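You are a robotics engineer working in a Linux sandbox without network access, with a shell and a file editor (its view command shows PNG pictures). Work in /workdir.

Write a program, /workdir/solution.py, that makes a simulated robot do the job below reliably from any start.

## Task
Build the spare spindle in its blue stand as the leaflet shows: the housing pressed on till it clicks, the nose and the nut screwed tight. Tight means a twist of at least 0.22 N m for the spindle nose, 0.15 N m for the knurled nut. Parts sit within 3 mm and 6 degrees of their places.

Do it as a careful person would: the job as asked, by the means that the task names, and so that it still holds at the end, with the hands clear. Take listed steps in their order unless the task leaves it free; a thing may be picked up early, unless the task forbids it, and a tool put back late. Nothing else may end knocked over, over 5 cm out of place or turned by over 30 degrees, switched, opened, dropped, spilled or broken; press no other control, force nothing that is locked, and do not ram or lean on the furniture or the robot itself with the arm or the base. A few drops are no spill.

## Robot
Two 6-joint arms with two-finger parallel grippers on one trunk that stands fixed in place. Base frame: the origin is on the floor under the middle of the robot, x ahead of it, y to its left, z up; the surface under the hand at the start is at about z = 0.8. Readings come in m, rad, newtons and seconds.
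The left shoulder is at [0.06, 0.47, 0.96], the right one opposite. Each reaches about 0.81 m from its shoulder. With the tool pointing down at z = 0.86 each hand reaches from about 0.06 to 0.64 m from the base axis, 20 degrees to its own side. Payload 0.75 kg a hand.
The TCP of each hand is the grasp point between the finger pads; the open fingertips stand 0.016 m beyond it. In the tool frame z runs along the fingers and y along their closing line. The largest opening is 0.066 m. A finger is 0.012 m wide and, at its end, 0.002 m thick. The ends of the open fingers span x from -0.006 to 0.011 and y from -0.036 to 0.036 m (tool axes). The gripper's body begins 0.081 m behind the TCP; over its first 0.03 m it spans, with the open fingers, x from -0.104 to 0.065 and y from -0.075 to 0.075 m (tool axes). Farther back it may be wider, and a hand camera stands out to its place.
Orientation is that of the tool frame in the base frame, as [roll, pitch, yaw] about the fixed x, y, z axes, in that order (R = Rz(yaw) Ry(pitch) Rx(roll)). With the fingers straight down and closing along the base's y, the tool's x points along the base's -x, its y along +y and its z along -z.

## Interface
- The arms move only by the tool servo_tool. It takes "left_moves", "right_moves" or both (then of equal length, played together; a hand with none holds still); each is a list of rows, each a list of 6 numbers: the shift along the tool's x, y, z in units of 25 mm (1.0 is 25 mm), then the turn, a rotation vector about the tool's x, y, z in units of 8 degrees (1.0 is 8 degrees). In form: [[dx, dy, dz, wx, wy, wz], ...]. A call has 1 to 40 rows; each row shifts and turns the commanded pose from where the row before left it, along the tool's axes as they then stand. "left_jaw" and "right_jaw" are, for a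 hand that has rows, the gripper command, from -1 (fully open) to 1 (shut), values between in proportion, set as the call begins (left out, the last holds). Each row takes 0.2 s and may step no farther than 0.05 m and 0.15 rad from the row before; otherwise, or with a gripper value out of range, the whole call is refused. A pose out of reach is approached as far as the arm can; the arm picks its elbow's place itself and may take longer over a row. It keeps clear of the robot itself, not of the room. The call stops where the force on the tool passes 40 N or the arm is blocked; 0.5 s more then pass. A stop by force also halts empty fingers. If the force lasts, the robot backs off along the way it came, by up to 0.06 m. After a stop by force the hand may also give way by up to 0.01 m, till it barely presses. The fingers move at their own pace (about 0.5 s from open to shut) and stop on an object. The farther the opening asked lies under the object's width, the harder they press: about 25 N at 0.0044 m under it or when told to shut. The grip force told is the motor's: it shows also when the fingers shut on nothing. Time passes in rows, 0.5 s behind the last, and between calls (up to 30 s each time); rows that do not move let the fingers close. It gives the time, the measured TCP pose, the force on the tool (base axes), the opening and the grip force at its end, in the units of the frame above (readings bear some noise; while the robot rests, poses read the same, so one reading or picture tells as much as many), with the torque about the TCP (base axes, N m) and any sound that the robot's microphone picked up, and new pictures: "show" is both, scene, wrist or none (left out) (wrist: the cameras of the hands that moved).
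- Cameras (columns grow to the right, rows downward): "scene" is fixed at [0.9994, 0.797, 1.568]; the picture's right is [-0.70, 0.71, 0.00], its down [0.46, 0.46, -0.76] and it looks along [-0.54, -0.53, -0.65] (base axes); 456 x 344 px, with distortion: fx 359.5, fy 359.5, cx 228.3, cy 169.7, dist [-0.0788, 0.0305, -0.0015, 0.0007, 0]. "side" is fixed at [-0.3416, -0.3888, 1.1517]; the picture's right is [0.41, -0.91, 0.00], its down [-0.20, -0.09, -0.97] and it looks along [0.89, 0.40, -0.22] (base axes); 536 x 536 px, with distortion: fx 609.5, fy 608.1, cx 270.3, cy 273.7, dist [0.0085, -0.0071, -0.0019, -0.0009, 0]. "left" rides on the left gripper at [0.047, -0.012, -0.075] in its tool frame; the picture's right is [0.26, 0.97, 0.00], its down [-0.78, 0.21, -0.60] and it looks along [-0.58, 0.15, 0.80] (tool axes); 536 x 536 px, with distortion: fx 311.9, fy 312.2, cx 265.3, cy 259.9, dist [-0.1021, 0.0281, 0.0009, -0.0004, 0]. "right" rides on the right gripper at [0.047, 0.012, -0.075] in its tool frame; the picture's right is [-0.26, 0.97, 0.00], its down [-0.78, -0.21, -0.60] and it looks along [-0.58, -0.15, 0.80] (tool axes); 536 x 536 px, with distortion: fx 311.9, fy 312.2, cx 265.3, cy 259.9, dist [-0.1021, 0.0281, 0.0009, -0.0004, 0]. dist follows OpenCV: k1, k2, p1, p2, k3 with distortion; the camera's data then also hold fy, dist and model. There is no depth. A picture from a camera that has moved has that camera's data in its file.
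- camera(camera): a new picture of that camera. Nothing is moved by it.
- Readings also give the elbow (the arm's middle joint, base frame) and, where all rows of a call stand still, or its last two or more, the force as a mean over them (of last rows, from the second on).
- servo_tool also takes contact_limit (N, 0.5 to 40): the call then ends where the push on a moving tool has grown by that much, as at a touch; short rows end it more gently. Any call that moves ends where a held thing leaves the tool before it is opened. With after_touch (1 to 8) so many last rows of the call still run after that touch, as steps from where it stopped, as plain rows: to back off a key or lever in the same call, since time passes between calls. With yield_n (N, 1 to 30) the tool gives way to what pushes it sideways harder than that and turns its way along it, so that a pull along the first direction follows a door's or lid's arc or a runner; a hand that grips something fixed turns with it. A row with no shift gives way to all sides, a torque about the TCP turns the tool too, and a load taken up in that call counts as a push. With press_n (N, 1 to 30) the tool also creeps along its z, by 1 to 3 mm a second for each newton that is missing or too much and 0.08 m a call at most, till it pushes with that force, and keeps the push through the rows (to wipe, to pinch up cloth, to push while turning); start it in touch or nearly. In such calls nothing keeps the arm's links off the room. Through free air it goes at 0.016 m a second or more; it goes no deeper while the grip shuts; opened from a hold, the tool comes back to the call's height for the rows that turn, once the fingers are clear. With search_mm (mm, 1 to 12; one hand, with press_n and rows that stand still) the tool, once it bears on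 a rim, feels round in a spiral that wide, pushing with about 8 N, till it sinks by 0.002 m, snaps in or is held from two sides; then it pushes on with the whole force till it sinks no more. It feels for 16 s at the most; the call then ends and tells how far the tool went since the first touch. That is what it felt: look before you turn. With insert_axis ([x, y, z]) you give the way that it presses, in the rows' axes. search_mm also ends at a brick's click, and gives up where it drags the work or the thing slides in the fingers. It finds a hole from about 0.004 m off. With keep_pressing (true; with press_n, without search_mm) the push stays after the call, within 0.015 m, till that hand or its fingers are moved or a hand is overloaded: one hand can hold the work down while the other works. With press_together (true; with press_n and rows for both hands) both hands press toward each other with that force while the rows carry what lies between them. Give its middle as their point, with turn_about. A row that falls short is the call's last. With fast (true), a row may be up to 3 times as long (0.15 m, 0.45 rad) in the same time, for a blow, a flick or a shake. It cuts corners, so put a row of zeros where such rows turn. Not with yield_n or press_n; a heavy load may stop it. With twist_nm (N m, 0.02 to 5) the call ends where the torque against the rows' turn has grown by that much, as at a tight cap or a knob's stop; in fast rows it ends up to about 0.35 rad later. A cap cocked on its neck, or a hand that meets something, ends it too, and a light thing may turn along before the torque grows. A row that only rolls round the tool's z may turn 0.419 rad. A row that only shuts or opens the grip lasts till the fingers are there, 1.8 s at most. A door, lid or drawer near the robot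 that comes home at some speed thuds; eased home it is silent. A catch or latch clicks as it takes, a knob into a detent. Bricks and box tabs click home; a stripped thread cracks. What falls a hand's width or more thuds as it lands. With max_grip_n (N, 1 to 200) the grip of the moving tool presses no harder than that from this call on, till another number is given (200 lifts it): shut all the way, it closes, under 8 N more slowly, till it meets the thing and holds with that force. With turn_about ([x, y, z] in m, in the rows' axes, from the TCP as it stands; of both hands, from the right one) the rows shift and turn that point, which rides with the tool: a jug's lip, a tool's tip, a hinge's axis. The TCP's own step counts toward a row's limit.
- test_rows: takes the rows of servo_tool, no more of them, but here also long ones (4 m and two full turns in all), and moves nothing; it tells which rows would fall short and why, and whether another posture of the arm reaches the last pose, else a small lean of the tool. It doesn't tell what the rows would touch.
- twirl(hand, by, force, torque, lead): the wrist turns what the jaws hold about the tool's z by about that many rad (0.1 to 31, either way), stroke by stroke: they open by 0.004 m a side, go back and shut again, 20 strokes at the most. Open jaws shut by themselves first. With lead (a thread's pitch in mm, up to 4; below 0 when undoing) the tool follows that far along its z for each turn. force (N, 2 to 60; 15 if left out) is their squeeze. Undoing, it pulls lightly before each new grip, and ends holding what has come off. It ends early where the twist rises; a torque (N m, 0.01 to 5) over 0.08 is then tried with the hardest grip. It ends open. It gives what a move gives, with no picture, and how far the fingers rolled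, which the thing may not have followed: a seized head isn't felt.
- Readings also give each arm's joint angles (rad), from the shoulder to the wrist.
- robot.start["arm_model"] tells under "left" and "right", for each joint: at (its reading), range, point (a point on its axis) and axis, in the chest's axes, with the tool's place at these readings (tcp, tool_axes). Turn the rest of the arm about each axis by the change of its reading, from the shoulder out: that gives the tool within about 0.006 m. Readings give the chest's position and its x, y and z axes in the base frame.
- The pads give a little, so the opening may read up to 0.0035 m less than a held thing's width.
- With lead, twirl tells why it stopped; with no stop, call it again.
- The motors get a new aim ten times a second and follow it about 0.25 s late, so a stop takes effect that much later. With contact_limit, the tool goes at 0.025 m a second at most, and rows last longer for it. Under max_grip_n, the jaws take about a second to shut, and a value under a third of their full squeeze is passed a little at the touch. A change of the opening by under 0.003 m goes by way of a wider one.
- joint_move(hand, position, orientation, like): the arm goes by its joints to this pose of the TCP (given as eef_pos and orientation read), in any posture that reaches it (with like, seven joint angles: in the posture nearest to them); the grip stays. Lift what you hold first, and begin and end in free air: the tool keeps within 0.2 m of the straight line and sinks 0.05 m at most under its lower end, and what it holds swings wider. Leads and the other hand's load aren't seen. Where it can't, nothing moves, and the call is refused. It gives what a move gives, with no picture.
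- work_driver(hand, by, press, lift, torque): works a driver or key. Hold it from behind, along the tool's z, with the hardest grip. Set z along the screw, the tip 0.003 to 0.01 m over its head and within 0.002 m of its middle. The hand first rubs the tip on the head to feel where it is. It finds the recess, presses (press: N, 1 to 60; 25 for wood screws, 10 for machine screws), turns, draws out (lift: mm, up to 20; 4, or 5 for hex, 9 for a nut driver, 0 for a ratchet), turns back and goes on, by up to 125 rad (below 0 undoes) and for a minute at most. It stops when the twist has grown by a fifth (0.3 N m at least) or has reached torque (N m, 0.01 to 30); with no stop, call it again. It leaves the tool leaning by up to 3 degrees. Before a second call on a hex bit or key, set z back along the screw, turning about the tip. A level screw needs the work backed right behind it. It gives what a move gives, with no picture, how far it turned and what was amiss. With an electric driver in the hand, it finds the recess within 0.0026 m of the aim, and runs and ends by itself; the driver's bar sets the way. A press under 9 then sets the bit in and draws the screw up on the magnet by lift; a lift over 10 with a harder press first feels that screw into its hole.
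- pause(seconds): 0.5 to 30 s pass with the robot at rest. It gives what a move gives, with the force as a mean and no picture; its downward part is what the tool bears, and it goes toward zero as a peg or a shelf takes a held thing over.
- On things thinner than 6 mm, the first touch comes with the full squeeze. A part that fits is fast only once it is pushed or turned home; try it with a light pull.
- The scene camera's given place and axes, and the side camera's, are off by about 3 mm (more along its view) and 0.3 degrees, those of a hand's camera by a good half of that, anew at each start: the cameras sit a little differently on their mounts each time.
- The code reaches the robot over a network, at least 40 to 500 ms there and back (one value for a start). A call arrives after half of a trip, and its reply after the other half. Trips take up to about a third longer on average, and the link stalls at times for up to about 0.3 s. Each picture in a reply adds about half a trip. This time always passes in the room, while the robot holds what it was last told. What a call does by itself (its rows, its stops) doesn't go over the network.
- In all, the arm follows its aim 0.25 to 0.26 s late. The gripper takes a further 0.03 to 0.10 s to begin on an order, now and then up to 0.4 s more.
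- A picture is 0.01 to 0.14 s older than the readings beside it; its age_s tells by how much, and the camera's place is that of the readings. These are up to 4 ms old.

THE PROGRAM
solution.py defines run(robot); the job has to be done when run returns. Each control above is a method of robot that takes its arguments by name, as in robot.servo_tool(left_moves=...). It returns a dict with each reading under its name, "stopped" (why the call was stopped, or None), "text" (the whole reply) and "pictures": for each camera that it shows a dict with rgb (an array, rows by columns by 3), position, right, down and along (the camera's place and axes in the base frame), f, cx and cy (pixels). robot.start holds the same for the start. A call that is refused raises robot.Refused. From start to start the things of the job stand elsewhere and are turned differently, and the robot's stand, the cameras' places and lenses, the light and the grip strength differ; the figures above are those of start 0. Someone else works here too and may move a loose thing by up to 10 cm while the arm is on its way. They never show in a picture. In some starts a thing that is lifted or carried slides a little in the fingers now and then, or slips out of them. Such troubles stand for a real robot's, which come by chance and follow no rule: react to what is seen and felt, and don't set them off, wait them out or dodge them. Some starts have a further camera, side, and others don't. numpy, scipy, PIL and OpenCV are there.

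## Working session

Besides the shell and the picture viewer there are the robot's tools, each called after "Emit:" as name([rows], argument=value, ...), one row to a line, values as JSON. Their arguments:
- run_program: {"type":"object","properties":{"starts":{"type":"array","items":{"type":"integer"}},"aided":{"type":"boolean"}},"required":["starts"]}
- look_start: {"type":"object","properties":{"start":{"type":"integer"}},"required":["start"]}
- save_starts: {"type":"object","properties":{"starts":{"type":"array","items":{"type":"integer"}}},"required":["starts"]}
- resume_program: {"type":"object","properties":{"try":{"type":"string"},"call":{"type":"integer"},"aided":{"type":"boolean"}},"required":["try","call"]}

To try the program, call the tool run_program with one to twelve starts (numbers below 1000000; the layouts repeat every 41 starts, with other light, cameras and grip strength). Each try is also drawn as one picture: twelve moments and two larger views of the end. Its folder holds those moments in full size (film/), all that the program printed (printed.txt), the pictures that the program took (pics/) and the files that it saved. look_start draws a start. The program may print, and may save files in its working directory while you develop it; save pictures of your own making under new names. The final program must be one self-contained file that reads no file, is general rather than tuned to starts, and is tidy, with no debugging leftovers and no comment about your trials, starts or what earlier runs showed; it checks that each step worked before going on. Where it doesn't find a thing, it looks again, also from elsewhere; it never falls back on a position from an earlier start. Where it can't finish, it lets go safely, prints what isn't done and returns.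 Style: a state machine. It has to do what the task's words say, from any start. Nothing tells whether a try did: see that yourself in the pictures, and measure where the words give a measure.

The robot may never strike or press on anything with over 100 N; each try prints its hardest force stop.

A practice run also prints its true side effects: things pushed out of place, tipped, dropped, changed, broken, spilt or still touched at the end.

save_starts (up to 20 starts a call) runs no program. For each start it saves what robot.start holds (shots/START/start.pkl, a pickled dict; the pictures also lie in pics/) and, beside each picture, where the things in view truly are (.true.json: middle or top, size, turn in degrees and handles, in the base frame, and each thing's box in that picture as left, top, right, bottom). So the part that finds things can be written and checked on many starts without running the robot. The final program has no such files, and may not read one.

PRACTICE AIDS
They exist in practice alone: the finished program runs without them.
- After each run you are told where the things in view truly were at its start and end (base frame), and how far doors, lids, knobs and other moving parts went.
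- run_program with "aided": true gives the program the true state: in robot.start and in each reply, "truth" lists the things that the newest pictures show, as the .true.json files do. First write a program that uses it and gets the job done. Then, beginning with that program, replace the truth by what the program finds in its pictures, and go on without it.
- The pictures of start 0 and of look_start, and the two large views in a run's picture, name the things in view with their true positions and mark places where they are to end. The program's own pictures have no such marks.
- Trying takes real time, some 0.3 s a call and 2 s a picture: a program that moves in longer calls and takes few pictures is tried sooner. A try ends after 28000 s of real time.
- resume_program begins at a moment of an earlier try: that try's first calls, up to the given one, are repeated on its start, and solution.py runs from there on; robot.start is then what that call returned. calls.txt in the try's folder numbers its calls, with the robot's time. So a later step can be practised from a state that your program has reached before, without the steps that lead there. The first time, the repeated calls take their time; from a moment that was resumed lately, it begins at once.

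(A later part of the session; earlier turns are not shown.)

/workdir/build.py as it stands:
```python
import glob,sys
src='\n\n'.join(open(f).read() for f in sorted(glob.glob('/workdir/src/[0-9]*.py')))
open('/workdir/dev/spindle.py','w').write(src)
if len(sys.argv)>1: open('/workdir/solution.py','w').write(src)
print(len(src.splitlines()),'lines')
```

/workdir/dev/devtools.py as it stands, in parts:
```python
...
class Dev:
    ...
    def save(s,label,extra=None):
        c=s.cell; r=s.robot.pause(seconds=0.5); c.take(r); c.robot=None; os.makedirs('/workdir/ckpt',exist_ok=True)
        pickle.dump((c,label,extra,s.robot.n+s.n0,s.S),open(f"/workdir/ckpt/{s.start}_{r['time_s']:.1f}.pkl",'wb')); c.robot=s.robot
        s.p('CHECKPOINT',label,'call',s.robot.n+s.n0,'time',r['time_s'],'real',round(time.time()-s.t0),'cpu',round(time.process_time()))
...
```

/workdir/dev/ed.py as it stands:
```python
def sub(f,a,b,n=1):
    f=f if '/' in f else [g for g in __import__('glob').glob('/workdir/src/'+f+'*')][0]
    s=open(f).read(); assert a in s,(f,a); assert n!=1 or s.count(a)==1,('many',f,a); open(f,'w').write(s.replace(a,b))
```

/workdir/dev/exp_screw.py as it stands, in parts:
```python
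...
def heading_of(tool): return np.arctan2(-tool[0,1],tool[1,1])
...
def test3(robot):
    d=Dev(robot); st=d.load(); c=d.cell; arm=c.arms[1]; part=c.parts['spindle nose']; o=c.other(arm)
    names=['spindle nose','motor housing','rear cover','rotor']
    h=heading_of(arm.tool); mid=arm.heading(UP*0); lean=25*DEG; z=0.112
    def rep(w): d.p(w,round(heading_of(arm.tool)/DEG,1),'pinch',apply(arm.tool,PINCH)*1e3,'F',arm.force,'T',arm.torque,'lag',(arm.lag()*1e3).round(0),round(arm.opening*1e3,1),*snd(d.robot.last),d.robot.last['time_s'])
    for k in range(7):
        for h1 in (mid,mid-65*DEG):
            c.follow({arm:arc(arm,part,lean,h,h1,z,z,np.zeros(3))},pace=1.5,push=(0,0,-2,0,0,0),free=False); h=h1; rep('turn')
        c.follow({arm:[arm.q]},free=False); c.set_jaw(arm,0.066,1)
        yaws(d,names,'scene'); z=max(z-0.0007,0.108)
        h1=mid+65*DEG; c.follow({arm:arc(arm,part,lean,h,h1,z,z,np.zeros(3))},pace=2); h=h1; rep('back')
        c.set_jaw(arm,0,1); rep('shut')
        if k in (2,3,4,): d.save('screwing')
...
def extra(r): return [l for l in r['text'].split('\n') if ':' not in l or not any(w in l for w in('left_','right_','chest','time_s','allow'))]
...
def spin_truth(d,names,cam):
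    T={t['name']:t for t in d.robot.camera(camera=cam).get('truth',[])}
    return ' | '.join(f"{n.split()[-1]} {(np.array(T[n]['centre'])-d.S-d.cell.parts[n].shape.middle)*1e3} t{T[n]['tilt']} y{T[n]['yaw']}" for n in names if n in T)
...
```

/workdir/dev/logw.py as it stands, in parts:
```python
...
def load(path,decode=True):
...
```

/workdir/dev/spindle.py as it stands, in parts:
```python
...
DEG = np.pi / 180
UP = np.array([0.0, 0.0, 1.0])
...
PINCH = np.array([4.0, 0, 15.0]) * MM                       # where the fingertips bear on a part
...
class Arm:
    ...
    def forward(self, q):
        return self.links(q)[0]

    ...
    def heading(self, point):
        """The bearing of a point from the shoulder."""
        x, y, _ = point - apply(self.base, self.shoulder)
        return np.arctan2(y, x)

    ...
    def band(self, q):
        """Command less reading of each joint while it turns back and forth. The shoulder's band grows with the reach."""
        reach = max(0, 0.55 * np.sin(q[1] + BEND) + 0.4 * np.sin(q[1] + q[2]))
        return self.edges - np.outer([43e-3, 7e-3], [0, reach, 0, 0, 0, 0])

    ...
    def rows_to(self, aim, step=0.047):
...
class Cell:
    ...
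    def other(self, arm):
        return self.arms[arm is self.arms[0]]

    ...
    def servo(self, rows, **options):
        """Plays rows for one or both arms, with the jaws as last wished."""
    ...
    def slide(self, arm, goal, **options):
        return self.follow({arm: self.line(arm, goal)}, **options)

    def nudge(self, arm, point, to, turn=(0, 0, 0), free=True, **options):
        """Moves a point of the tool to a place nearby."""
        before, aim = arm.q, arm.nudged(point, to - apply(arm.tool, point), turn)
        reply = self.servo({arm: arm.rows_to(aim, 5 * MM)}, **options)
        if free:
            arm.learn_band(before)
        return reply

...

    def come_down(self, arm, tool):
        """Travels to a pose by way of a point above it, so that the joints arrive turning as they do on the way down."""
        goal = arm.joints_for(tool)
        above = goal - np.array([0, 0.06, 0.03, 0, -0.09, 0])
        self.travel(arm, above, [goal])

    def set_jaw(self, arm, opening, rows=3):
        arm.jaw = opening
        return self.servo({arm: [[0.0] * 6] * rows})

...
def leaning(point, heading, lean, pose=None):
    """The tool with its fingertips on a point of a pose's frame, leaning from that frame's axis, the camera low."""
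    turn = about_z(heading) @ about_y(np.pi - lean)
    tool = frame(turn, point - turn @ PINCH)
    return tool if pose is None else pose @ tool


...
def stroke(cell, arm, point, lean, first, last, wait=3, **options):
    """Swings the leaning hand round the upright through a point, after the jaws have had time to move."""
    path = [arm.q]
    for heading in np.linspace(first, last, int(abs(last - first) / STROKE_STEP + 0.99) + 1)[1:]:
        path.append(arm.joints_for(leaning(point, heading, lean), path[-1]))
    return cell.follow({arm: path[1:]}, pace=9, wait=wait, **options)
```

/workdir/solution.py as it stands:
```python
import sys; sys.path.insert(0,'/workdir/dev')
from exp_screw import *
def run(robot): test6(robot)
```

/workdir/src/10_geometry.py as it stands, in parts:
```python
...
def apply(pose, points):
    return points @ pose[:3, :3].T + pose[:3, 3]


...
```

```bash
cd /workdir; ls runs | tail -1; cat runs/034_start7/notes.txt | sed 's/  */ /g' | cut -c1-230
```

```text
034_start7
[571] lag [ 5.29 -32.25 -12.37 -6.24 -0.71 1.18] [[ 2.27 -55.17 -22.14 -9.49 -4.87 0.22]
 [ 8.16 -9.25 -2.77 -2.49 3.65 5.43]]
[572] open 50.0 pinch [ 0.11 -0.18 189.26] F [-1. -1.4 -0.8] T [0.05 0.02 0.02] open 39.0 grip 0.1 [] 1166.2
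[573] lag [ 9.26 -49.15 -16.63 -8.37 10.45 6.95] [[ 2.8 -49.36 -30.88 -9.93 -1.34 1.25]
 [ 8.93 -7.27 -15.25 -3.13 8.69 6.5 ]]
[573] left 47.5 128.93561384258174 -13.56438615741825
[577] #1 steady knurled nut [ 0. 0. 178.5] tilt [0. 0.] housing:3/0.03 nose:197/0.70 ring:53/0.56 nut:160/0.57
[579] #2 steady knurled nut [ 0. 0. 178.5] tilt [0. 0.] housing:3/0.16 nose:225/0.67 ring:61/0.53 nut:180/0.55
[581] hold left open 65.8 pinch [ -1.81 -1.01 163.3 ] F [-4. 2.8 0.8] 
[582] hold left open 14.2 pinch [ -0.77 -1.89 163.02] F [-2. 1.5 1.6] 
[582] held -100.3 pinch [ -0.77 -1.89 163.02] F [-2. 1.5 1.6] T [ 0.21 -0.04 0.04] open 14.2 grip 32.5 [] 1209.0
[583] nut [ 0. 0. 177.7] t0 y-111.0 | rotor [-1. 0. 29.] t0 y169.0 | burr [ -1. 0. 175.] t0 y-32.0 | housing [ 0. 0. 45.5] t0 y-148.0
[585] #3 turner knurled nut [ 0. 0. 178.5] tilt [0. 0.] nose:109/0.63 ring:89/0.53 nut:167/0.53
[586] there 58.0 pinch [ -1.72 0.42 189.72] F [-1.9 -3.7 -0.6] T [-0.11 0.03 0.04] open 36.6 grip 0.0 [] 1218.8
[587] #4 turner knurled nut [ 0. 0. 178.5] tilt [0. 0.] nose:153/0.56 ring:112/0.67 nut:207/0.59
[588] CHECKPOINT ready call 588 time 1221.3 real 99 cpu 18
[589] back 128.1 pinch [ 3.1 -3.6 186.35] F [-5.1 -5.5 -1.3] T [ 0.08 -0.05 -0.08] open 36.6 grip 0.3 [] 1224.3
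[590] turn -14.6 pinch [ 1.29 -2.08 184.75] F [-0.2 -9.4 -2.8] T [ 0.05 -0.04 0.07] open 24.1 grip 9.1 [] 1231.6
[590] holder -100.4 pinch [ 0.3 -1.92 163.07] F [-2. 4.5 1.5] T [ 0.15 -0.04 0.09] open 14.2 grip 33.3 [] 1231.6
[591] nut [ 1. 0. 177.7] t0 y122.0 | rotor [ 0. 0. 29.] t0 y167.0 | burr [ 0. 0. 175.] t0 y-33.0 | housing [ 0. 0. 45.5] t0 y-147.0
[592] back 128.6 pinch [ 0.85 -1.2 189.96] F [-5.7 -5.4 1. ] T [ 0.02 -0.08 -0.08] open 37.1 grip 0.1 [] 1237.6
[593] turn -15.4 pinch [ 5.04 -3.16 185.96] F [ 0.5 -11.8 0. ] T [-0.06 0.04 0.04] open 23.6 grip 6.1 [] 1244.5
[593] holder -100.7 pinch [ -0.46 -2.28 162.79] F [-2.7 5.5 2.8] T [ 0.05 -0.04 0.01] open 14.2 grip 33.1 [] 1244.5
[594] nut [ 0. 0. 177.7] t0 y23.0 | rotor [ 0. -1. 29.] t0 y166.0 | burr [ 0. 0. 175.] t0 y-35.0 | housing [ 0. -1. 45.5] t0 y-147.0
[595] back 128.7 pinch [ 1.12 -0.05 190.41] F [-5.3 -5.8 1.4] T [ 0.04 -0.08 -0.09] open 37.3 grip 0.7 [] 1250.5
[596] turn -15.3 pinch [ 4.83 -3.99 184.94] F [ 0. -10.5 -0.3] T [-0.04 0. 0.07] open 23.5 grip 9.8 [] 1257.7
[596] holder -100.7 pinch [ -0.86 -2.79 162.6 ] F [-2.8 5.6 3.1] T [-0.08 -0.02 0.02] open 14.3 grip 33.2 [] 1257.7
[597] nut [ 0. -1. 176.7] t0 y-83.0 | rotor [ 0. -1. 29.] t0 y164.0 | burr [ -1. -1. 175.] t0 y-37.0 | housing [ 0. -1. 45.5] t0 y-147.0
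[598] back 128.9 pinch [ 2.06 -1.11 189.66] F [-4. -5.4 2.5] T [ 0.14 -0.11 -0.13] open 37.3 grip 0.3 [] 1263.8
[599] turn -15.0 pinch [ 1.66 -3.25 185.3 ] F [ -1.2 -12.6 0.2] T [0.01 0.02 0.16] open 24.2 grip 8.4 [] 1271.5
[599] holder -100.6 pinch [ -0.45 -2.76 162.59] F [-3.4 4.6 2.9] T [-0.11 0.06 -0.05] open 14.5 grip 33.1 [] 1271.5
[600] nut [ 0. -1. 176.7] t0 y-149.0 | rotor [ 0. -1. 29.] t0 y162.0 | burr [ 0. -1. 175.] t0 y-39.0 | housing [ 0. -1. 45.5] t0 y-147.0
[601] back 129.0 pinch [ 0.52 -0.82 189.52] F [-4.6 -7.1 1.9] T [ 0.03 -0.12 -0.14] open 37.1 grip 0.0 [] 1277.4
[602] turn -14.8 pinch [ 5.33 -4.03 185.38] F [ 2.9 -11.4 -1.1] T [0.02 0.01 0.19] open 23.9 grip 8.4 [] 1284.4
[602] holder -100.7 pinch [ -1.06 -2.89 162.39] F [-2.6 5.5 2. ] T [-0.01 -0.05 -0.06] open 14.5 grip 33.0 [] 1284.4
[603] nut [ -1. -1. 176.7] t0 y104.0 | rotor [ 0. -1. 29.] t0 y160.0 | burr [ -1. -1. 175.] t0 y-40.0 | housing [ 0. -1. 45.5] t0 y-147.0
[604] back 128.5 pinch [ 1.37 0.42 190.2 ] F [-2.6 -6. 1.7] T [ 0.08 -0.17 -0.14] open 37.2 grip 0.5 [] 1290.1
[605] turn -14.3 pinch [ 4.45 -5.42 184.4 ] F [ 1.3 -10.5 -1.4] T [-0.01 -0.02 0.05] open 23.8 grip 6.7 [] 1297.1
[605] holder -100.9 pinch [ -2.18 -4.13 162.32] F [-2.7 3.9 2.4] T [-0.14 -0.01 -0.01] open 14.5 grip 32.2 [] 1297.1
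[606] nut [ -2. -2. 176.7] t1 y-6.0 | rotor [-1. -1. 29.] t1 y159.0 | burr [ -2. -2. 175.] t1 y-41.0 | housing [-1. -1. 45.5] t1 y-147.0
[607] back 129.5 pinch [ -1.1 -0.24 188.93] F [-2.5 -3.7 0.4] T [ 0.03 -0.08 -0.04] open 36.8 grip 0.1 [] 1302.8
[608] CHECKPOINT ready call 608 time 1303.9 real 446 cpu 24
[609] turn -14.5 pinch [ 5.09 -4.66 184.03] F [ 1.8 -12.1 -0.4] T [0.01 0. 0.16] open 23.9 grip 8.3 [] 1311.1
[609] holder -100.8 pinch [ -1.57 -3.41 161.69] F [-3.8 5.7 3.3] T [-0.06 -0.04 -0.07] open 14.5 grip 33.5 [] 1311.1
[610] nut [ -1. -1. 175.7] t0 y-112.0 | rotor [-1. -1. 29.] t0 y159.0 | burr [ -2. -1. 175.] t0 y-42.0 | housing [-1. -1. 45.5] t0 y-147.0
[611] back 128.3 pinch [ -0.82 0.39 189.3 ] F [-4.9 -6.3 0.7] T [ 0.01 -0.12 -0.1 ] open 37.0 grip 0.5 [] 1316.8
[612] turn -16.0 pinch [ 10.17 -6.91 186.9 ] F [ 3.5 -12.1 0. ] T [-0.03 -0.04 0.1 ] open 22.4 grip 6.2 [] 1324.0
[612] holder -101.1 pinch [ -2.19 -3.84 161.81] F [-3.5 5.6 2.1] T [-0.21 -0.17 -0.01] open 14.4 grip 32.6 [] 1324.0
[613] nut [ -2. -2. 175.7] t1 y163.0 | rotor [-1. -1. 29.] t1 y159.0 | burr [ -3. -2. 175.] t1 y-42.0 | housing [-1. -1. 45.5] t1 y-147.0
[614] back 129.6 pinch [ -1.46 2.25 189.47] F [-5.6 -5.9 0.1] T [-0.01 -0.09 -0.07] open 37.3 grip 0.2 [] 1330.1
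[615] turn -14.6 pinch [ 2.03 -3.6 185.94] F [-0.3 -9.9 0.2] T [0.04 0.04 0.17] open 24.1 grip 8.6 [] 1338.0
[615] holder -100.6 pinch [ -0.44 -3.17 161.37] F [-0.8 4.5 2.1] T [-0.06 0.01 -0.01] open 14.5 grip 32.9 [] 1338.0
[616] nut [ 0. -1. 175.7] t0 y140.0 | rotor [ 0. -1. 29.] t0 y159.0 | burr [ -1. -1. 175.] t0 y-42.0 | housing [ 0. -1. 45.5] t0 y-147.0
[617] back 128.4 pinch [ 0.75 -1.6 188.25] F [-5. -5.8 0.7] T [ 0.05 -0.12 -0.11] open 37.5 grip 0.4 [] 1343.5
[618] CHECKPOINT ready call 618 time 1344.6 real 631 cpu 27
[619] turn -15.0 pinch [ 5.66 -4.26 186.59] F [ 1.1 -10.2 -0.2] T [0. 0. 0.1] open 23.9 grip 6.8 [] 1351.9
[619] holder -100.7 pinch [ -0.66 -2.98 161.16] F [-2.7 3.3 2.5] T [-0.06 -0.05 -0.02] open 14.5 grip 33.2 [] 1351.9
[620] nut [ -1. -1. 175.7] t0 y67.0 | rotor [ 0. -1. 29.] t0 y159.0 | burr [ -1. -1. 175.] t0 y-42.0 | housing [ 0. -1. 45.5] t0 y-147.0
[621] back 129.5 pinch [ -1.9 1.03 189.05] F [-7.2 -5.7 -0.7] T [ 0.07 -0.05 -0.06] open 37.2 grip 0.1 [] 1358.2
[622] turn -14.9 pinch [ 5.96 -4.52 187.61] F [ 1. -8.8 -0.3] T [ 0.07 -0.07 0.17] open 24.4 grip 7.4 [] 1365.5
[622] holder -100.7 pinch [ -0.66 -3.18 161.07] F [-3.2 3.6 3.1] T [-0.03 -0.09 -0.06] open 14.5 grip 33.1 [] 1365.5
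[623] nut [ 0. -1. 175.7] t0 y-4.0 | rotor [ 0. -1. 29.] t0 y158.0 | burr [ -1. -1. 175.] t0 y-42.0 | housing [ 0. -1. 45.5] t0 y-147.0
[624] back 128.9 pinch [ -0.86 0.63 188.97] F [-6. -4.6 -1.1] T [-0.02 -0.05 -0.03] open 37.1 grip 0.1 [] 1371.1
[625] turn -14.7 pinch [ 3.56 -3.44 187.99] F [ -1.2 -10.2 0.5] T [0.01 0.03 0.13] open 24.6 grip 8.4 [] 1378.3
[625] holder -100.6 pinch [ -0.36 -2.97 161.06] F [-1.8 4. 1.3] T [-0.08 0.07 -0.1 ] open 14.5 grip 33.2 [] 1378.3
[626] nut [ 0. -1. 175.7] t0 y-40.0 | rotor [ 0. -1. 29.] t0 y158.0 | burr [ 0. -1. 175.] t0 y-42.0 | housing [ 0. -1. 45.5] t0 y-146.0
[627] back 128.6 pinch [ 0.36 0.37 189.69] F [-6.1 -5. -1.5] T [ 0.07 -0.03 -0.03] open 37.6 grip 0.0 [] 1384.0
[628] CHECKPOINT ready call 628 time 1385.1 real 811 cpu 29
```

```bash
cd /workdir; ls runs/034_start7 runs/034_start7/my runs/034_start7/pics | head -60; python - <<'E'
import cv2,numpy as np,glob
f=sorted(glob.glob('/workdir/runs/034_start7/pics/*right.png'))
ims=[cv2.imread(x) for x in (f[1],f[2],f[-1])]
a=np.hstack([cv2.resize(((i[120:420,120:420]/255.)**0.6*255).astype(np.uint8),None,fx=1.8,fy=1.8,interpolation=cv2.INTER_CUBIC) for i in ims]); cv2.imwrite('/workdir/v/a.png',a)
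E
```

```text
runs/034_start7:
calls.txt
film
film.png
fits.pkl
log.pkl
my
notes.txt
pics
printed.txt
solution.py

runs/034_start7/my:
001_steady.jpg
002_steady.jpg
003_turner.jpg
004_turner.jpg

runs/034_start7/pics:
650_left.json
650_left.png
652_left.json
652_left.png
656_left.json
656_left.png
658_right.json
658_right.png
660_right.json
660_right.png
665_right.json
665_right.png
668_right.json
668_right.png
671_right.json
671_right.png
674_right.json
674_right.png
677_right.json
677_right.png
681_right.json
681_right.png
685_right.json
685_right.png
688_right.json
688_right.png
691_right.json
691_right.png
695_right.json
695_right.png
699_right.json
699_right.png
702_right.json
702_right.png
```

View /workdir/v/a.png

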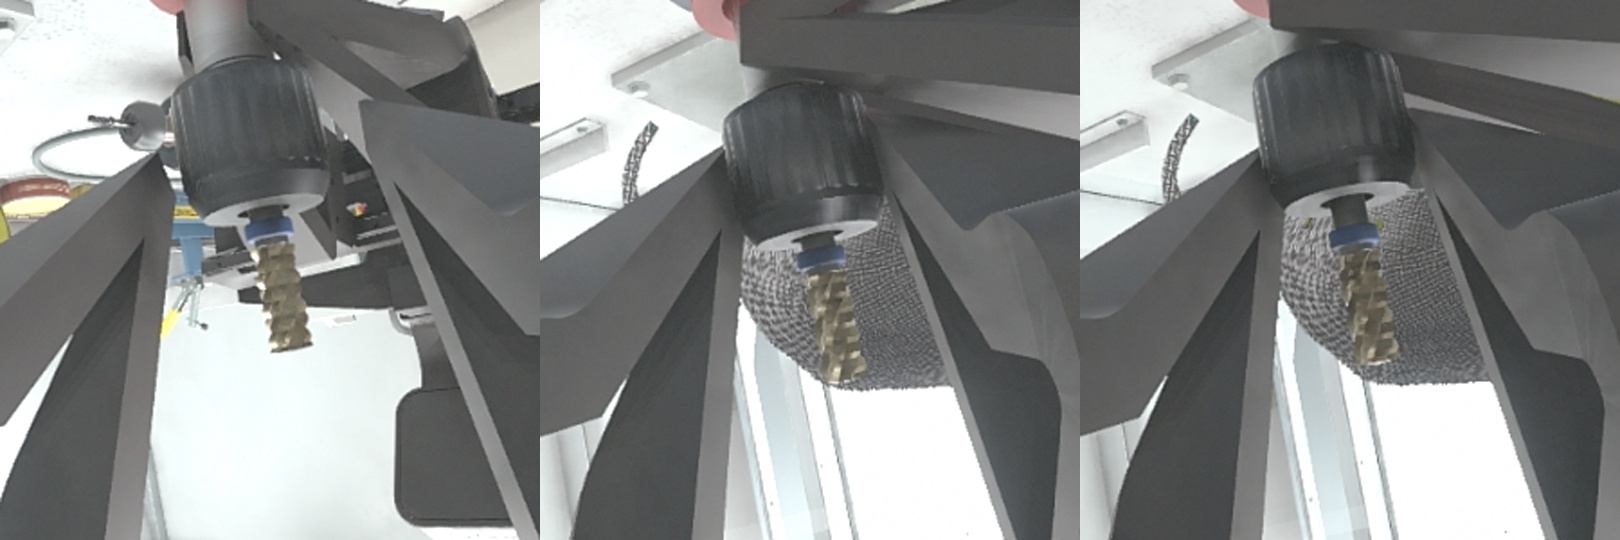

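```bash
cd /workdir; cat runs/034_start7/calls.txt | tail -62 | cut -c1-150 | head -40; python - <<'E'
import sys; sys.path.insert(0,'/workdir/dev')
from logw import load
L=load('/workdir/runs/034_start7/log.pkl',False)
t=None
for e in L[:30]:
    r=e['r']; print(e['n'],e['name'],len(e['kw'].get('right_moves',e['kw'].get('left_moves',[]))),round(e['dt'],1),r.get('time_s'))
E
```

```text
567 1160.7 s servo_tool
568 1161.9 s servo_tool
569 1162.7 s servo_tool
570 1163.6 s camera
571 1164.8 s pause
572 1166.2 s servo_tool
573 1171.2 s servo_tool
574 1183.4 s servo_tool
575 1199.5 s servo_tool
576 1200.7 s servo_tool
577 1201.5 s servo_tool
578 1204.2 s servo_tool
579 1205.1 s servo_tool
580 1206.5 s servo_tool
581 1207.3 s servo_tool
582 1209.0 s servo_tool
583 1209.1 s camera
584 1214.2 s servo_tool
585 1215.0 s servo_tool
586 1218.8 s servo_tool
587 1219.6 s servo_tool
588 1221.3 s pause
589 1224.3 s servo_tool
590 1231.6 s servo_tool
591 1231.8 s camera
592 1237.6 s servo_tool
593 1244.5 s servo_tool
594 1244.6 s camera
595 1250.5 s servo_tool
596 1257.7 s servo_tool
597 1257.9 s camera
598 1263.8 s servo_tool
599 1271.5 s servo_tool
600 1271.7 s camera
601 1277.4 s servo_tool
602 1284.4 s servo_tool
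603 1284.5 s camera
604 1290.1 s servo_tool
605 1297.1 s servo_tool
606 1297.2 s camera
0 start 0 0 1164.8
1 servo_tool 3 2.4 1166.2
2 servo_tool 21 3.4 1171.2
3 servo_tool 26 7.8 1183.4
4 servo_tool 40 10.1 1199.5
5 servo_tool 3 0.8 1200.7
6 servo_tool 1 1.7 1201.5
7 servo_tool 6 1.7 1204.2
8 servo_tool 1 1.7 1205.1
9 servo_tool 1 1.0 1206.5
10 servo_tool 1 0.6 1207.3
11 servo_tool 3 5.7 1209.0
12 camera 0 1.5 1209.0
13 servo_tool 19 17.1 1214.2
14 servo_tool 1 3.7 1215.0
15 servo_tool 12 12.0 1218.8
16 servo_tool 1 3.9 1219.6
17 pause 0 4.9 1221.3
18 servo_tool 10 11.0 1224.3
19 servo_tool 25 31.5 1231.6
20 camera 0 1.8 1231.6
21 servo_tool 22 23.4 1237.6
22 servo_tool 25 25.6 1244.5
23 camera 0 1.5 1244.5
24 servo_tool 23 23.5 1250.5
25 servo_tool 25 29.2 1257.7
26 camera 0 1.6 1257.7
27 servo_tool 23 26.0 1263.8
28 servo_tool 25 31.7 1271.5
29 camera 0 1.5 1271.5
```

```bash
cd /workdir/dev; cat >> exp_screw.py <<'E'
def test7(robot):
    d=Dev(robot); st=d.load(); c=d.cell; arm=turner=c.arms[1]; part=c.parts['knurled nut']; holder=c.other(arm)
    names=['knurled nut','rotor','motor housing']
    def rep(w,a=arm): d.p(w,round(heading_of(a.tool)/DEG,1),'pinch',apply(a.tool,PINCH)*1e3,'F',a.force,'T',a.torque,'roll',round(a.torque@a.forward(a.q)[:3,2],3),'lag5',round(a.lag()[5]*10.4,3),'open',round(a.opening*1e3,1),'grip',d.robot.last[a.side+'_grip_force'],'hT',holder.torque[2],extra(d.robot.last),d.robot.last['time_s'])
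    c.set_jaw(holder,0.03,1); c.nudge(holder,PINCH,np.array([0,-0.002,0.1595])); rep('holder',holder)
    point=UP*(0.175+part.grip); lean=25*DEG; mid=arm.heading(UP); first=mid+55*DEG; last=mid-18*DEG
    c.slide(arm,leaning(point,first,lean),pace=0.6); rep('there')
    stroke(c,turner,point,lean,first,last,0); rep('dry')
    stroke(c,turner,point,lean,last,first,0); rep('back')
    c.set_jaw(holder,0,1); rep('holder',holder); d.p(spin_truth(d,names,holder.side))
    for k,g in enumerate((16,16,16,24,200)):
        turner.jaw=0; m=(first+last)/2
        stroke(c,turner,point,lean,first,m,4,free=False,max_grip_n=g); rep('turn')
        stroke(c,turner,point,lean,m,last,0,free=False); rep('turn')
        d.p(spin_truth(d,names,turner.side))
        turner.jaw=part.width+12*MM; stroke(c,turner,point,lean,last,first,2); rep('back')
    d.save('ready')
    turner.jaw=part.width+12*MM; stroke(c,turner,point,lean,first,last,0); rep('dry'); c.set_jaw(turner,0,1); h=last
    for k in range(10):
        stroke(c,turner,point,lean,h,h+2*DEG,0,free=False); h+=2*DEG; rep('undo')
        if k%3==0: d.p(spin_truth(d,names,turner.side))
E
cd ..; sed -i 's/test6/test7/' solution.py
```

```text
(no output)
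```

Emit:
resume_program(try="034_start7", call=628, aided=true)

```text
start 7: the program ran to its end; ended at 1457 s after 44 calls; force stops 0; side effects: sp ring is still touched; sp nut is still touched; picture: runs/035_start7/film.png
truly, at the start (base frame, m): rear cover middle [0.283, 0.266, 0.823], turned 98.0 degrees; small bearing middle [0.376, 0.225, 0.816], turned -14.0 degrees; rotor middle [0.475, 0.215, 0.89], turned -90.0 degrees; cooling fan middle [0.273, 0.09, 0.815], turned -75.0 degrees; large bearing middle [0.393, -0.133, 0.816], turned -151.0 degrees; dust ring middle [0.314, -0.127, 0.814], turned -127.0 degrees; brass collet middle [0.412, -0.181, 0.819], turned 104.0 degrees; long trimming burr middle [0.485, -0.23, 0.835], turned -90.0 degrees; motor housing middle [0.448, 0.094, 0.847], turned 39.0 degrees; spindle nose middle [0.46, -0.135, 0.828], turned -90.0 degrees; knurled nut middle [0.448, -0.282, 0.821], turned 179.0 degrees; spindle build stand middle [0.395, -0.01, 0.826], turned -90.0 degrees; spindle kit board middle [0.4, -0.01, 0.82], turned -90.0 degrees; toggle clamp lever middle [0.629, -0.097, 0.917], turned to -0.0 degrees (shut 0.0, open 62.0); carbon offcut middle [0.715, -0.279, 0.911], turned -90.0 degrees; toggle clamp arm middle [0.768, -0.097, 0.916], turned to 0.0 degrees (shut -1.0, open 100.0)
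truly, at the end (base frame, m): rear cover middle [0.395, -0.011, 0.848], turned -51.0 degrees; rotor middle [0.394, -0.012, 0.917], turned -105.0 degrees; dust ring middle [0.394, -0.012, 0.961], turned -109.0 degrees; long trimming burr middle [0.395, -0.013, 1.01], turned 53.0 degrees; motor housing middle [0.394, -0.011, 0.892], turned -146.0 degrees; spindle nose middle [0.395, -0.012, 0.938], turned 134.0 degrees; knurled nut middle [0.394, -0.012, 0.997], turned 107.0 degrees; spindle build stand middle [0.395, -0.011, 0.826], turned -90.0 degrees; spindle kit board middle [0.4, -0.01, 0.82], turned -90.0 degrees; toggle clamp lever middle [0.629, -0.097, 0.917], turned to -0.0 degrees (shut 0.0, open 62.0); black router burr middle [0.69, 0.181, 0.85], turned 0.0 degrees; collet nut middle [0.69, 0.208, 0.85], turned 0.0 degrees; toggle clamp arm middle [0.768, -0.097, 0.916], turned to 0.0 degrees (shut -1.0, open 100.0); carbon offcut middle [0.715, -0.279, 0.911], turned -90.0 degrees; carbon helmet shell middle [0.827, -0.088, 0.981], turned -90.0 degrees
truly, parts that move: toggle clamp lever turns from 0 (shut) to 62 (open) degrees: -0 at the start, -0 to -0 on the way, -0 at the end; toggle clamp arm turns from -1 (shut) to 100 (open) degrees: 0 at the start, 0 to 0 on the way, 0 at the end
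resuming /workdir/ckpt/7_1385.1.pkl 1385.3 ready
```

```bash
cd /workdir; ls runs | tail -1; cat runs/035_start7/notes.txt | sed 's/  */ /g' | cut -c1-230
```

```text
035_start7
[630] holder -100.6 pinch [ 0.72 -0.66 158.64] F [ 0.8 -0.8 1.2] T [ 0.04 -0.03 0.08] roll 0.004 lag5 0.008 open 30.2 grip 0.0 hT 0.08 [] 1387.7
[631] there 109.0 pinch [ 0.44 2.43 190.13] F [ 0. -0.3 -2.9] T [ 0.05 -0.05 -0.04] roll 0.011 lag5 0.058 open 37.4 grip 0.0 hT 0.05 [] 1391.8
[632] dry 35.8 pinch [ -1.17 -0.73 182.79] F [-2. -5.4 -1. ] T [ 0.09 -0.02 0.09] roll -0.057 lag5 0.072 open 37.4 grip 0.0 hT 0.06 [] 1394.7
[633] back 108.3 pinch [ 0.7 -1.63 182.74] F [-5.3 -4.5 -2.1] T [ 0.03 -0.05 -0.02] roll -0.002 lag5 -0.067 open 37.4 grip 0.1 hT 0.08 [] 1397.6
[634] holder -100.5 pinch [ 0.83 0.13 155.54] F [ 1.5 -0.5 2.1] T [-0.02 -0.01 0. ] roll 0.014 lag5 -0.085 open 25.8 grip 33.4 hT 0.0 [] 1398.8
[635] nut [ 0. -2. 175.7] t1 y94.0 | rotor [ 0. -1. 29.] t1 y158.0 | housing [ 0. -1. 45.5] t0 y-147.0
[636] turn 72.9 pinch [ 0.25 -0.54 183.14] F [ 4.4 3.1 -0.3] T [-0.16 0.17 0.03] roll 0.015 lag5 0.114 open 24.3 grip 14.8 hT 0.02 [] 1402.4
[637] turn 36.1 pinch [ 0.66 -0.49 183.2 ] F [-3.2 -7.2 -4.1] T [ 0.12 -0.04 0.03] roll 0.005 lag5 0.078 open 24.3 grip 14.4 hT 0.03 [] 1404.1
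[638] nut [ 2. 0. 175.7] t1 y21.0 | rotor [ 1. -1. 29.] t1 y92.0 | housing [ 0. 0. 44.5] t1 y-147.0
[639] back 109.0 pinch [ 0.35 0.61 186.58] F [-5.5 -5.3 -1.6] T [-0.01 -0.06 -0.05] roll 0.027 lag5 -0.042 open 37.3 grip 0.1 hT 0.04 [] 1407.9
[640] turn 73.0 pinch [ 0.11 0.42 186.3 ] F [4.9 5.6 1.7] T [-0.12 0.09 0.06] roll -0.037 lag5 0.129 open 24.2 grip 14.5 hT 0.01 [] 1411.0
[641] turn 36.0 pinch [ 0.78 -0.72 186.46] F [-1.8 -7.1 -0.1] T [-0.01 -0.02 0.05] roll -0.053 lag5 0.078 open 24.2 grip 14.6 hT 0.03 [] 1412.8
[642] nut [ 1. -1. 175.7] t1 y-52.0 | rotor [ 0. -1. 29.] t1 y42.0 | housing [ 0. -1. 44.5] t1 y-147.0
[643] back 109.0 pinch [ -0.35 -0.96 185.71] F [-6.2 -5.4 -2.4] T [ 0.05 -0.09 -0.06] roll 0.017 lag5 -0.042 open 37.4 grip 0.1 hT 0.0 [] 1416.5
[644] turn 72.7 pinch [ 0.44 0.19 185.76] F [5.8 3.7 0.4] T [-0.1 0.13 0.02] roll 0.017 lag5 0.065 open 24.3 grip 14.9 hT 0.05 [] 1419.8
[645] turn 36.2 pinch [ 1.57 0.19 185.99] F [-3.9 -8.1 -0.5] T [0.05 0.04 0.05] roll -0.021 lag5 0.131 open 24.3 grip 14.8 hT 0.03 [] 1421.5
[646] nut [ 3. 0. 175.7] t1 y-125.0 | rotor [ 1. 0. 29.] t1 y-11.0 | housing [ 0. 0. 44.5] t1 y-147.0
[647] back 108.6 pinch [ 0.47 0.37 186.55] F [-5.5 -4.8 -2.9] T [ 0. -0.07 -0.05] roll 0.022 lag5 -0.051 open 37.4 grip 0.0 hT 0.0 [] 1425.1
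[648] turn 72.8 pinch [ 0.09 0.4 186.47] F [5.2 5.1 0.3] T [-0.13 0.12 0.07] roll -0.037 lag5 0.083 open 24.1 grip 19.9 hT 0.01 [] 1428.2
[649] turn 36.1 pinch [ 0.87 -0.36 186.31] F [-2.6 -7.6 -0.5] T [ 0.08 -0.01 0.05] roll -0.021 lag5 0.083 open 24.0 grip 19.7 hT 0.04 [] 1429.9
[650] nut [ 1. -1. 175.7] t1 y162.0 | rotor [ 0. -1. 29.] t1 y-52.0 | housing [ 0. -1. 44.5] t1 y-146.0
[651] back 109.2 pinch [ -0.17 0.1 185.69] F [-4.4 -5.1 -2.2] T [-0.01 -0.06 -0.01] roll -0.01 lag5 -0.059 open 36.9 grip 0.0 hT -0.01 [] 1433.6
[652] turn 73.1 pinch [ 0.15 0.01 185.6 ] F [6.2 6.5 0. ] T [-0.01 0.01 0.01] roll -0.007 lag5 0.153 open 23.9 grip 32.4 hT 0.04 [] 1436.4
[653] turn 36.1 pinch [ 0.83 -0.8 185.79] F [-2.5 -6.3 -1.9] T [0.08 0. 0.02] roll 0.009 lag5 0.058 open 23.9 grip 33.2 hT 0.07 [] 1438.4
[654] nut [ 1. -1. 175.7] t1 y87.0 | rotor [ 0. -1. 29.] t1 y-112.0 | housing [ 0. -1. 44.5] t1 y-146.0
[655] back 108.8 pinch [ -1.15 -0.54 186.01] F [-5.6 -6. -2.2] T [ 0.03 -0.06 -0.01] roll -0.016 lag5 -0.037 open 38.2 grip 0.0 hT 0.01 [] 1442.2
[656] CHECKPOINT ready call 656 time 1443.4 real 181 cpu 6
[657] dry 36.1 pinch [ 0.78 2.37 187.12] F [-3.7 -5.3 -2.4] T [ 0.11 -0.06 0. ] roll 0.025 lag5 0.051 open 38.2 grip 0.0 hT 0.04 [] 1446.4
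[659] undo 37.6 pinch [ 1.78 0.23 187.25] F [4.4 6.4 1.5] T [-0.07 -0.08 -0.05] roll 0.005 lag5 -0.055 open 23.9 grip 33.1 hT 0.02 [] 1448.3
[660] nut [ 0. -2. 175.7] t0 y89.0 | rotor [ 0. -1. 29.] t0 y-111.0 | housing [ 0. -1. 44.5] t1 y-146.0
[661] undo 39.6 pinch [ 1.64 -0.13 187.25] F [5.4 7.7 0.9] T [-0.11 -0.04 -0.03] roll -0.017 lag5 -0.013 open 23.9 grip 33.4 hT 0.0 [] 1449.4
[662] undo 41.5 pinch [ 0.8 0.09 187.6 ] F [5.9 7.1 1.1] T [-0.09 0.02 -0.03] roll 0.004 lag5 -0.089 open 23.9 grip 33.2 hT 0.0 [] 1450.3
[663] undo 43.5 pinch [ -0.39 -0.73 187.51] F [-0.9 -0.3 0.4] T [ 0.1 -0.19 -0.03] roll 0.01 lag5 -0.076 open 23.9 grip 32.5 hT -0.04 [] 1451.1
[664] nut [ -1. -3. 175.7] t1 y95.0 | rotor [-1. -2. 29.] t1 y-108.0 | housing [-1. -1. 44.5] t1 y-146.0
[665] undo 45.6 pinch [ 0.26 0.25 187.55] F [-2.6 -1.5 4.1] T [-0.17 0.11 -0.03] roll 0.007 lag5 -0.075 open 23.9 grip 32.8 hT -0.02 [] 1452.2
[666] undo 47.5 pinch [ 1.45 1.2 187.27] F [1.2 2.1 4.6] T [-0.06 -0.01 -0.04] roll 0.017 lag5 -0.089 open 23.9 grip 32.6 hT -0.02 [] 1453.1
[667] undo 49.6 pinch [ 0.43 0.29 187.2 ] F [3.5 6.1 0.9] T [ 0.15 -0.13 -0.05] roll 0.05 lag5 -0.06 open 23.9 grip 33.0 hT 0.0 [] 1454.1
[668] nut [ -1. -2. 175.7] t1 y101.0 | rotor [-1. -2. 29.] t1 y-106.0 | housing [ 0. -1. 44.5] t1 y-146.0
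[669] undo 51.8 pinch [ -0.3 -0.13 187.32] F [3.6 4.9 6. ] T [-0.24 0.03 -0.02] roll -0.033 lag5 -0.012 open 23.9 grip 33.2 hT -0.08 [] 1455.2
[670] undo 53.5 pinch [ -0.47 0.07 187.53] F [-2.1 -2.6 3.8] T [-0.08 0.01 -0.01] roll -0.007 lag5 -0.099 open 23.9 grip 33.6 hT -0.06 [] 1456.1
[671] undo 55.7 pinch [ -0.47 0.45 187.55] F [-3.8 -3.7 2.4] T [ 0.03 0. -0.06] roll 0.062 lag5 -0.06 open 23.9 grip 32.8 hT 0.0 [] 1457.0
[672] nut [ -1. -2. 175.7] t1 y107.0 | rotor [-1. -2. 29.] t1 y-105.0 | housing [-1. -1. 44.5] t1 y-146.0
```

```bash
cd /workdir; python - <<'E'
import sys; sys.path.insert(0,'/workdir/dev')
from logw import load
import numpy as np
np.set_printoptions(precision=1,suppress=True,linewidth=170)
L=load('/workdir/runs/035_start7/log.pkl',False)
for e in L[:14]:
    r=e['r']; print(e['n'],e['name'],[k for k in e['kw'] if 'moves' in k],round(e['dt'],1),r.get('time_s'),np.array(r['left_eef_pos'])*1e3,r['left_force'],r['left_gripper_width'],'|',np.array(r['right_eef_pos'])*1e3,r['right_joint angles'])
E
```

```text
0 start [] 0 1385.3 [391.2  -4.4 974.8] [0.4, -0.7, 0.9] 0.0137 | [ 403.7  -16.5 1005.6] [0.67, 0.848, 0.0, 0.614, 0.799, 1.705, -1.538]
1 servo_tool ['left_moves'] 2.6 1386.4 [391.   -4.3 974.4] [-0.7, 1.2, 0.2] 0.0302 | [ 404.   -16.6 1005.5] [0.67, 0.85, 0.0, 0.613, 0.799, 1.705, -1.538]
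2 servo_tool ['left_moves'] 0.9 1387.7 [392.5  -1.6 972.4] [0.8, -0.8, 1.2] 0.0302 | [ 404.   -16.6 1005.5] [0.67, 0.85, 0.0, 0.613, 0.799, 1.705, -1.538]
3 servo_tool ['right_moves'] 3.0 1391.8 [392.1  -1.5 970.6] [0.9, -0.3, 1.0] 0.0302 | [ 401.6  -12.3 1010.4] [0.805, 0.703, 0.0, 0.721, 0.365, 1.555, -1.133]
4 servo_tool ['right_moves'] 2.0 1394.7 [392.   -1.  969.8] [0.1, -0.9, 1.9] 0.0302 | [ 399.2  -15.9 1005.5] [0.988, 0.503, 0.0, 1.082, -0.182, 1.206, 0.34]
5 servo_tool ['right_moves'] 2.0 1397.6 [391.8  -0.7 969.1] [-1.1, -0.5, 0.5] 0.0302 | [ 401.7  -16.1 1003.3] [0.808, 0.693, 0.0, 0.756, 0.339, 1.539, -1.122]
6 servo_tool ['left_moves'] 2.5 1398.8 [392.6  -0.8 969.4] [1.5, -0.5, 2.1] 0.0258 | [ 401.9  -16.1 1003.7] [0.808, 0.695, 0.0, 0.752, 0.34, 1.543, -1.129]
7 camera [] 1.8 1398.8 [392.6  -0.8 969.4] [1.5, -0.5, 2.1] 0.0258 | [ 401.9  -16.1 1003.7] [0.808, 0.695, 0.0, 0.752, 0.34, 1.543, -1.129]
8 servo_tool ['right_moves'] 11.8 1402.4 [394.5   1.1 968.6] [0.4, 2.2, 3.2] 0.0258 | [ 400.3  -15.7 1003.5] [0.876, 0.513, 0.0, 1.066, 0.155, 1.216, -0.487]
9 servo_tool ['right_moves'] 7.2 1404.1 [394.2   0.9 968.6] [-0.8, 1.7, 2.3] 0.0258 | [ 400.9  -15.7 1005.8] [0.986, 0.503, 0.0, 1.084, -0.183, 1.196, 0.333]
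10 camera [] 1.5 1404.1 [394.2   0.9 968.6] [-0.8, 1.7, 2.3] 0.0258 | [ 400.9  -15.7 1005.8] [0.986, 0.503, 0.0, 1.084, -0.183, 1.196, 0.333]
11 servo_tool ['right_moves'] 10.0 1407.9 [393.6   0.4 968.8] [-0.3, 0.4, 3.0] 0.0258 | [ 401.4  -14.  1007. ] [0.806, 0.698, 0.0, 0.737, 0.353, 1.548, -1.134]
12 servo_tool ['right_moves'] 10.3 1411.0 [394.    0.8 968.4] [-0.1, 1.5, 3.4] 0.0258 | [ 400.1  -14.8 1006.6] [0.878, 0.51, 0.0, 1.065, 0.154, 1.215, -0.487]
13 servo_tool ['right_moves'] 6.4 1412.8 [393.2   0.  968.7] [-1.0, 0.9, 3.2] 0.0258 | [ 401.  -16. 1009.] [0.986, 0.497, 0.0, 1.084, -0.182, 1.196, 0.335]
```

```bash
cd /workdir/dev; python - <<'E'
from ed import sub
sub('60','''    def come_down(self''','''    def relax(self, arm, **options):
        """Sets the command to the middle of the dead bands, where the arm neither presses nor creeps."""
        return self.servo({arm: arm.rows_to(arm.forward(arm.q + arm.band(arm.q).mean(0)))}, **options)

    def come_down(self''')
sub('/workdir/dev/exp_screw.py',"c.set_jaw(holder,0.03,1); c.nudge(holder,PINCH,np.array([0,-0.002,0.1595])); rep('holder',holder)","c.set_jaw(holder,0.03,1); rep('holder',holder); c.nudge(holder,PINCH,np.array([0,-0.003,0.161])); c.relax(holder); rep('holder',holder)")
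sub('/workdir/dev/exp_screw.py',"point=UP*(0.175+part.grip); lean=25*DEG; mid=arm.heading(UP); first=mid+55*DEG; last=mid-18*DEG","point=UP*0.1875; lean=25*DEG; mid=arm.heading(UP); first=mid+55*DEG; last=mid-18*DEG")
sub('/workdir/dev/exp_screw.py',"""    stroke(c,turner,point,lean,first,last,0); rep('dry')
    stroke(c,turner,point,lean,last,first,0); rep('back')
    c.set_jaw(holder,0,1)""","""    c.set_jaw(holder,0,1)""")
sub('/workdir/dev/exp_screw.py',"enumerate((16,16,16,24,200))","enumerate((16,16,16,16,24,200))")
sub('/workdir/dev/exp_screw.py',"for k in range(10):\n        stroke(c,turner,point,lean,h,h+2*DEG,0,free=False); h+=2*DEG","for k in range(7):\n        stroke(c,turner,point,lean,h,h+3*DEG,0,free=False); h+=3*DEG")
E
cd ..; python build.py
```

```text
1226 lines
```

Emit:
resume_program(try="034_start7", call=628, aided=true)

```text
start 7: the program ran to its end; ended at 1458 s after 43 calls; force stops 0; side effects: sp rotor is still touched; sp nut is still touched; picture: runs/036_start7/film.png
truly, at the start (base frame, m): rear cover middle [0.283, 0.266, 0.823], turned 98.0 degrees; small bearing middle [0.376, 0.225, 0.816], turned -14.0 degrees; rotor middle [0.475, 0.215, 0.89], turned -90.0 degrees; cooling fan middle [0.273, 0.09, 0.815], turned -75.0 degrees; large bearing middle [0.393, -0.133, 0.816], turned -151.0 degrees; dust ring middle [0.314, -0.127, 0.814], turned -127.0 degrees; brass collet middle [0.412, -0.181, 0.819], turned 104.0 degrees; long trimming burr middle [0.485, -0.23, 0.835], turned -90.0 degrees; motor housing middle [0.448, 0.094, 0.847], turned 39.0 degrees; spindle nose middle [0.46, -0.135, 0.828], turned -90.0 degrees; knurled nut middle [0.448, -0.282, 0.821], turned 179.0 degrees;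 spindle build stand middle [0.395, -0.01, 0.826], turned -90.0 degrees; spindle kit board middle [0.4, -0.01, 0.82], turned -90.0 degrees; toggle clamp lever middle [0.629, -0.097, 0.917], turned to -0.0 degrees (shut 0.0, open 62.0); carbon offcut middle [0.715, -0.279, 0.911], turned -90.0 degrees; toggle clamp arm middle [0.768, -0.097, 0.916], turned to 0.0 degrees (shut -1.0, open 100.0)
truly, at the end (base frame, m): rear cover middle [0.395, -0.01, 0.848], turned -51.0 degrees; rotor middle [0.396, -0.011, 0.917], turned 158.0 degrees; dust ring middle [0.396, -0.011, 0.961], turned -118.0 degrees; long trimming burr middle [0.396, -0.011, 1.01], turned -44.0 degrees; motor housing middle [0.395, -0.011, 0.893], turned -148.0 degrees; spindle nose middle [0.396, -0.011, 0.938], turned 132.0 degrees; knurled nut middle [0.396, -0.011, 0.996], turned 165.0 degrees; spindle build stand middle [0.395, -0.011, 0.826], turned -90.0 degrees; spindle kit board middle [0.4, -0.01, 0.82], turned -90.0 degrees; toggle clamp lever middle [0.629, -0.097, 0.917], turned to -0.0 degrees (shut 0.0, open 62.0); black router burr middle [0.69, 0.181, 0.85], turned 0.0 degrees; collet nut middle [0.69, 0.208, 0.85], turned 0.0 degrees; toggle clamp arm middle [0.768, -0.097, 0.916], turned to 0.0 degrees (shut -1.0, open 100.0); carbon offcut middle [0.715, -0.279, 0.911], turned -90.0 degrees; carbon helmet shell middle [0.827, -0.088, 0.981], turned -90.0 degrees
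truly, parts that move: toggle clamp lever turns from 0 (shut) to 62 (open) degrees: -0 at the start, -0 to -0 on the way, -0 at the end; toggle clamp arm turns from -1 (shut) to 100 (open) degrees: 0 at the start, 0 to 0 on the way, 0 at the end
resuming /workdir/ckpt/7_1385.1.pkl 1385.3 ready
```

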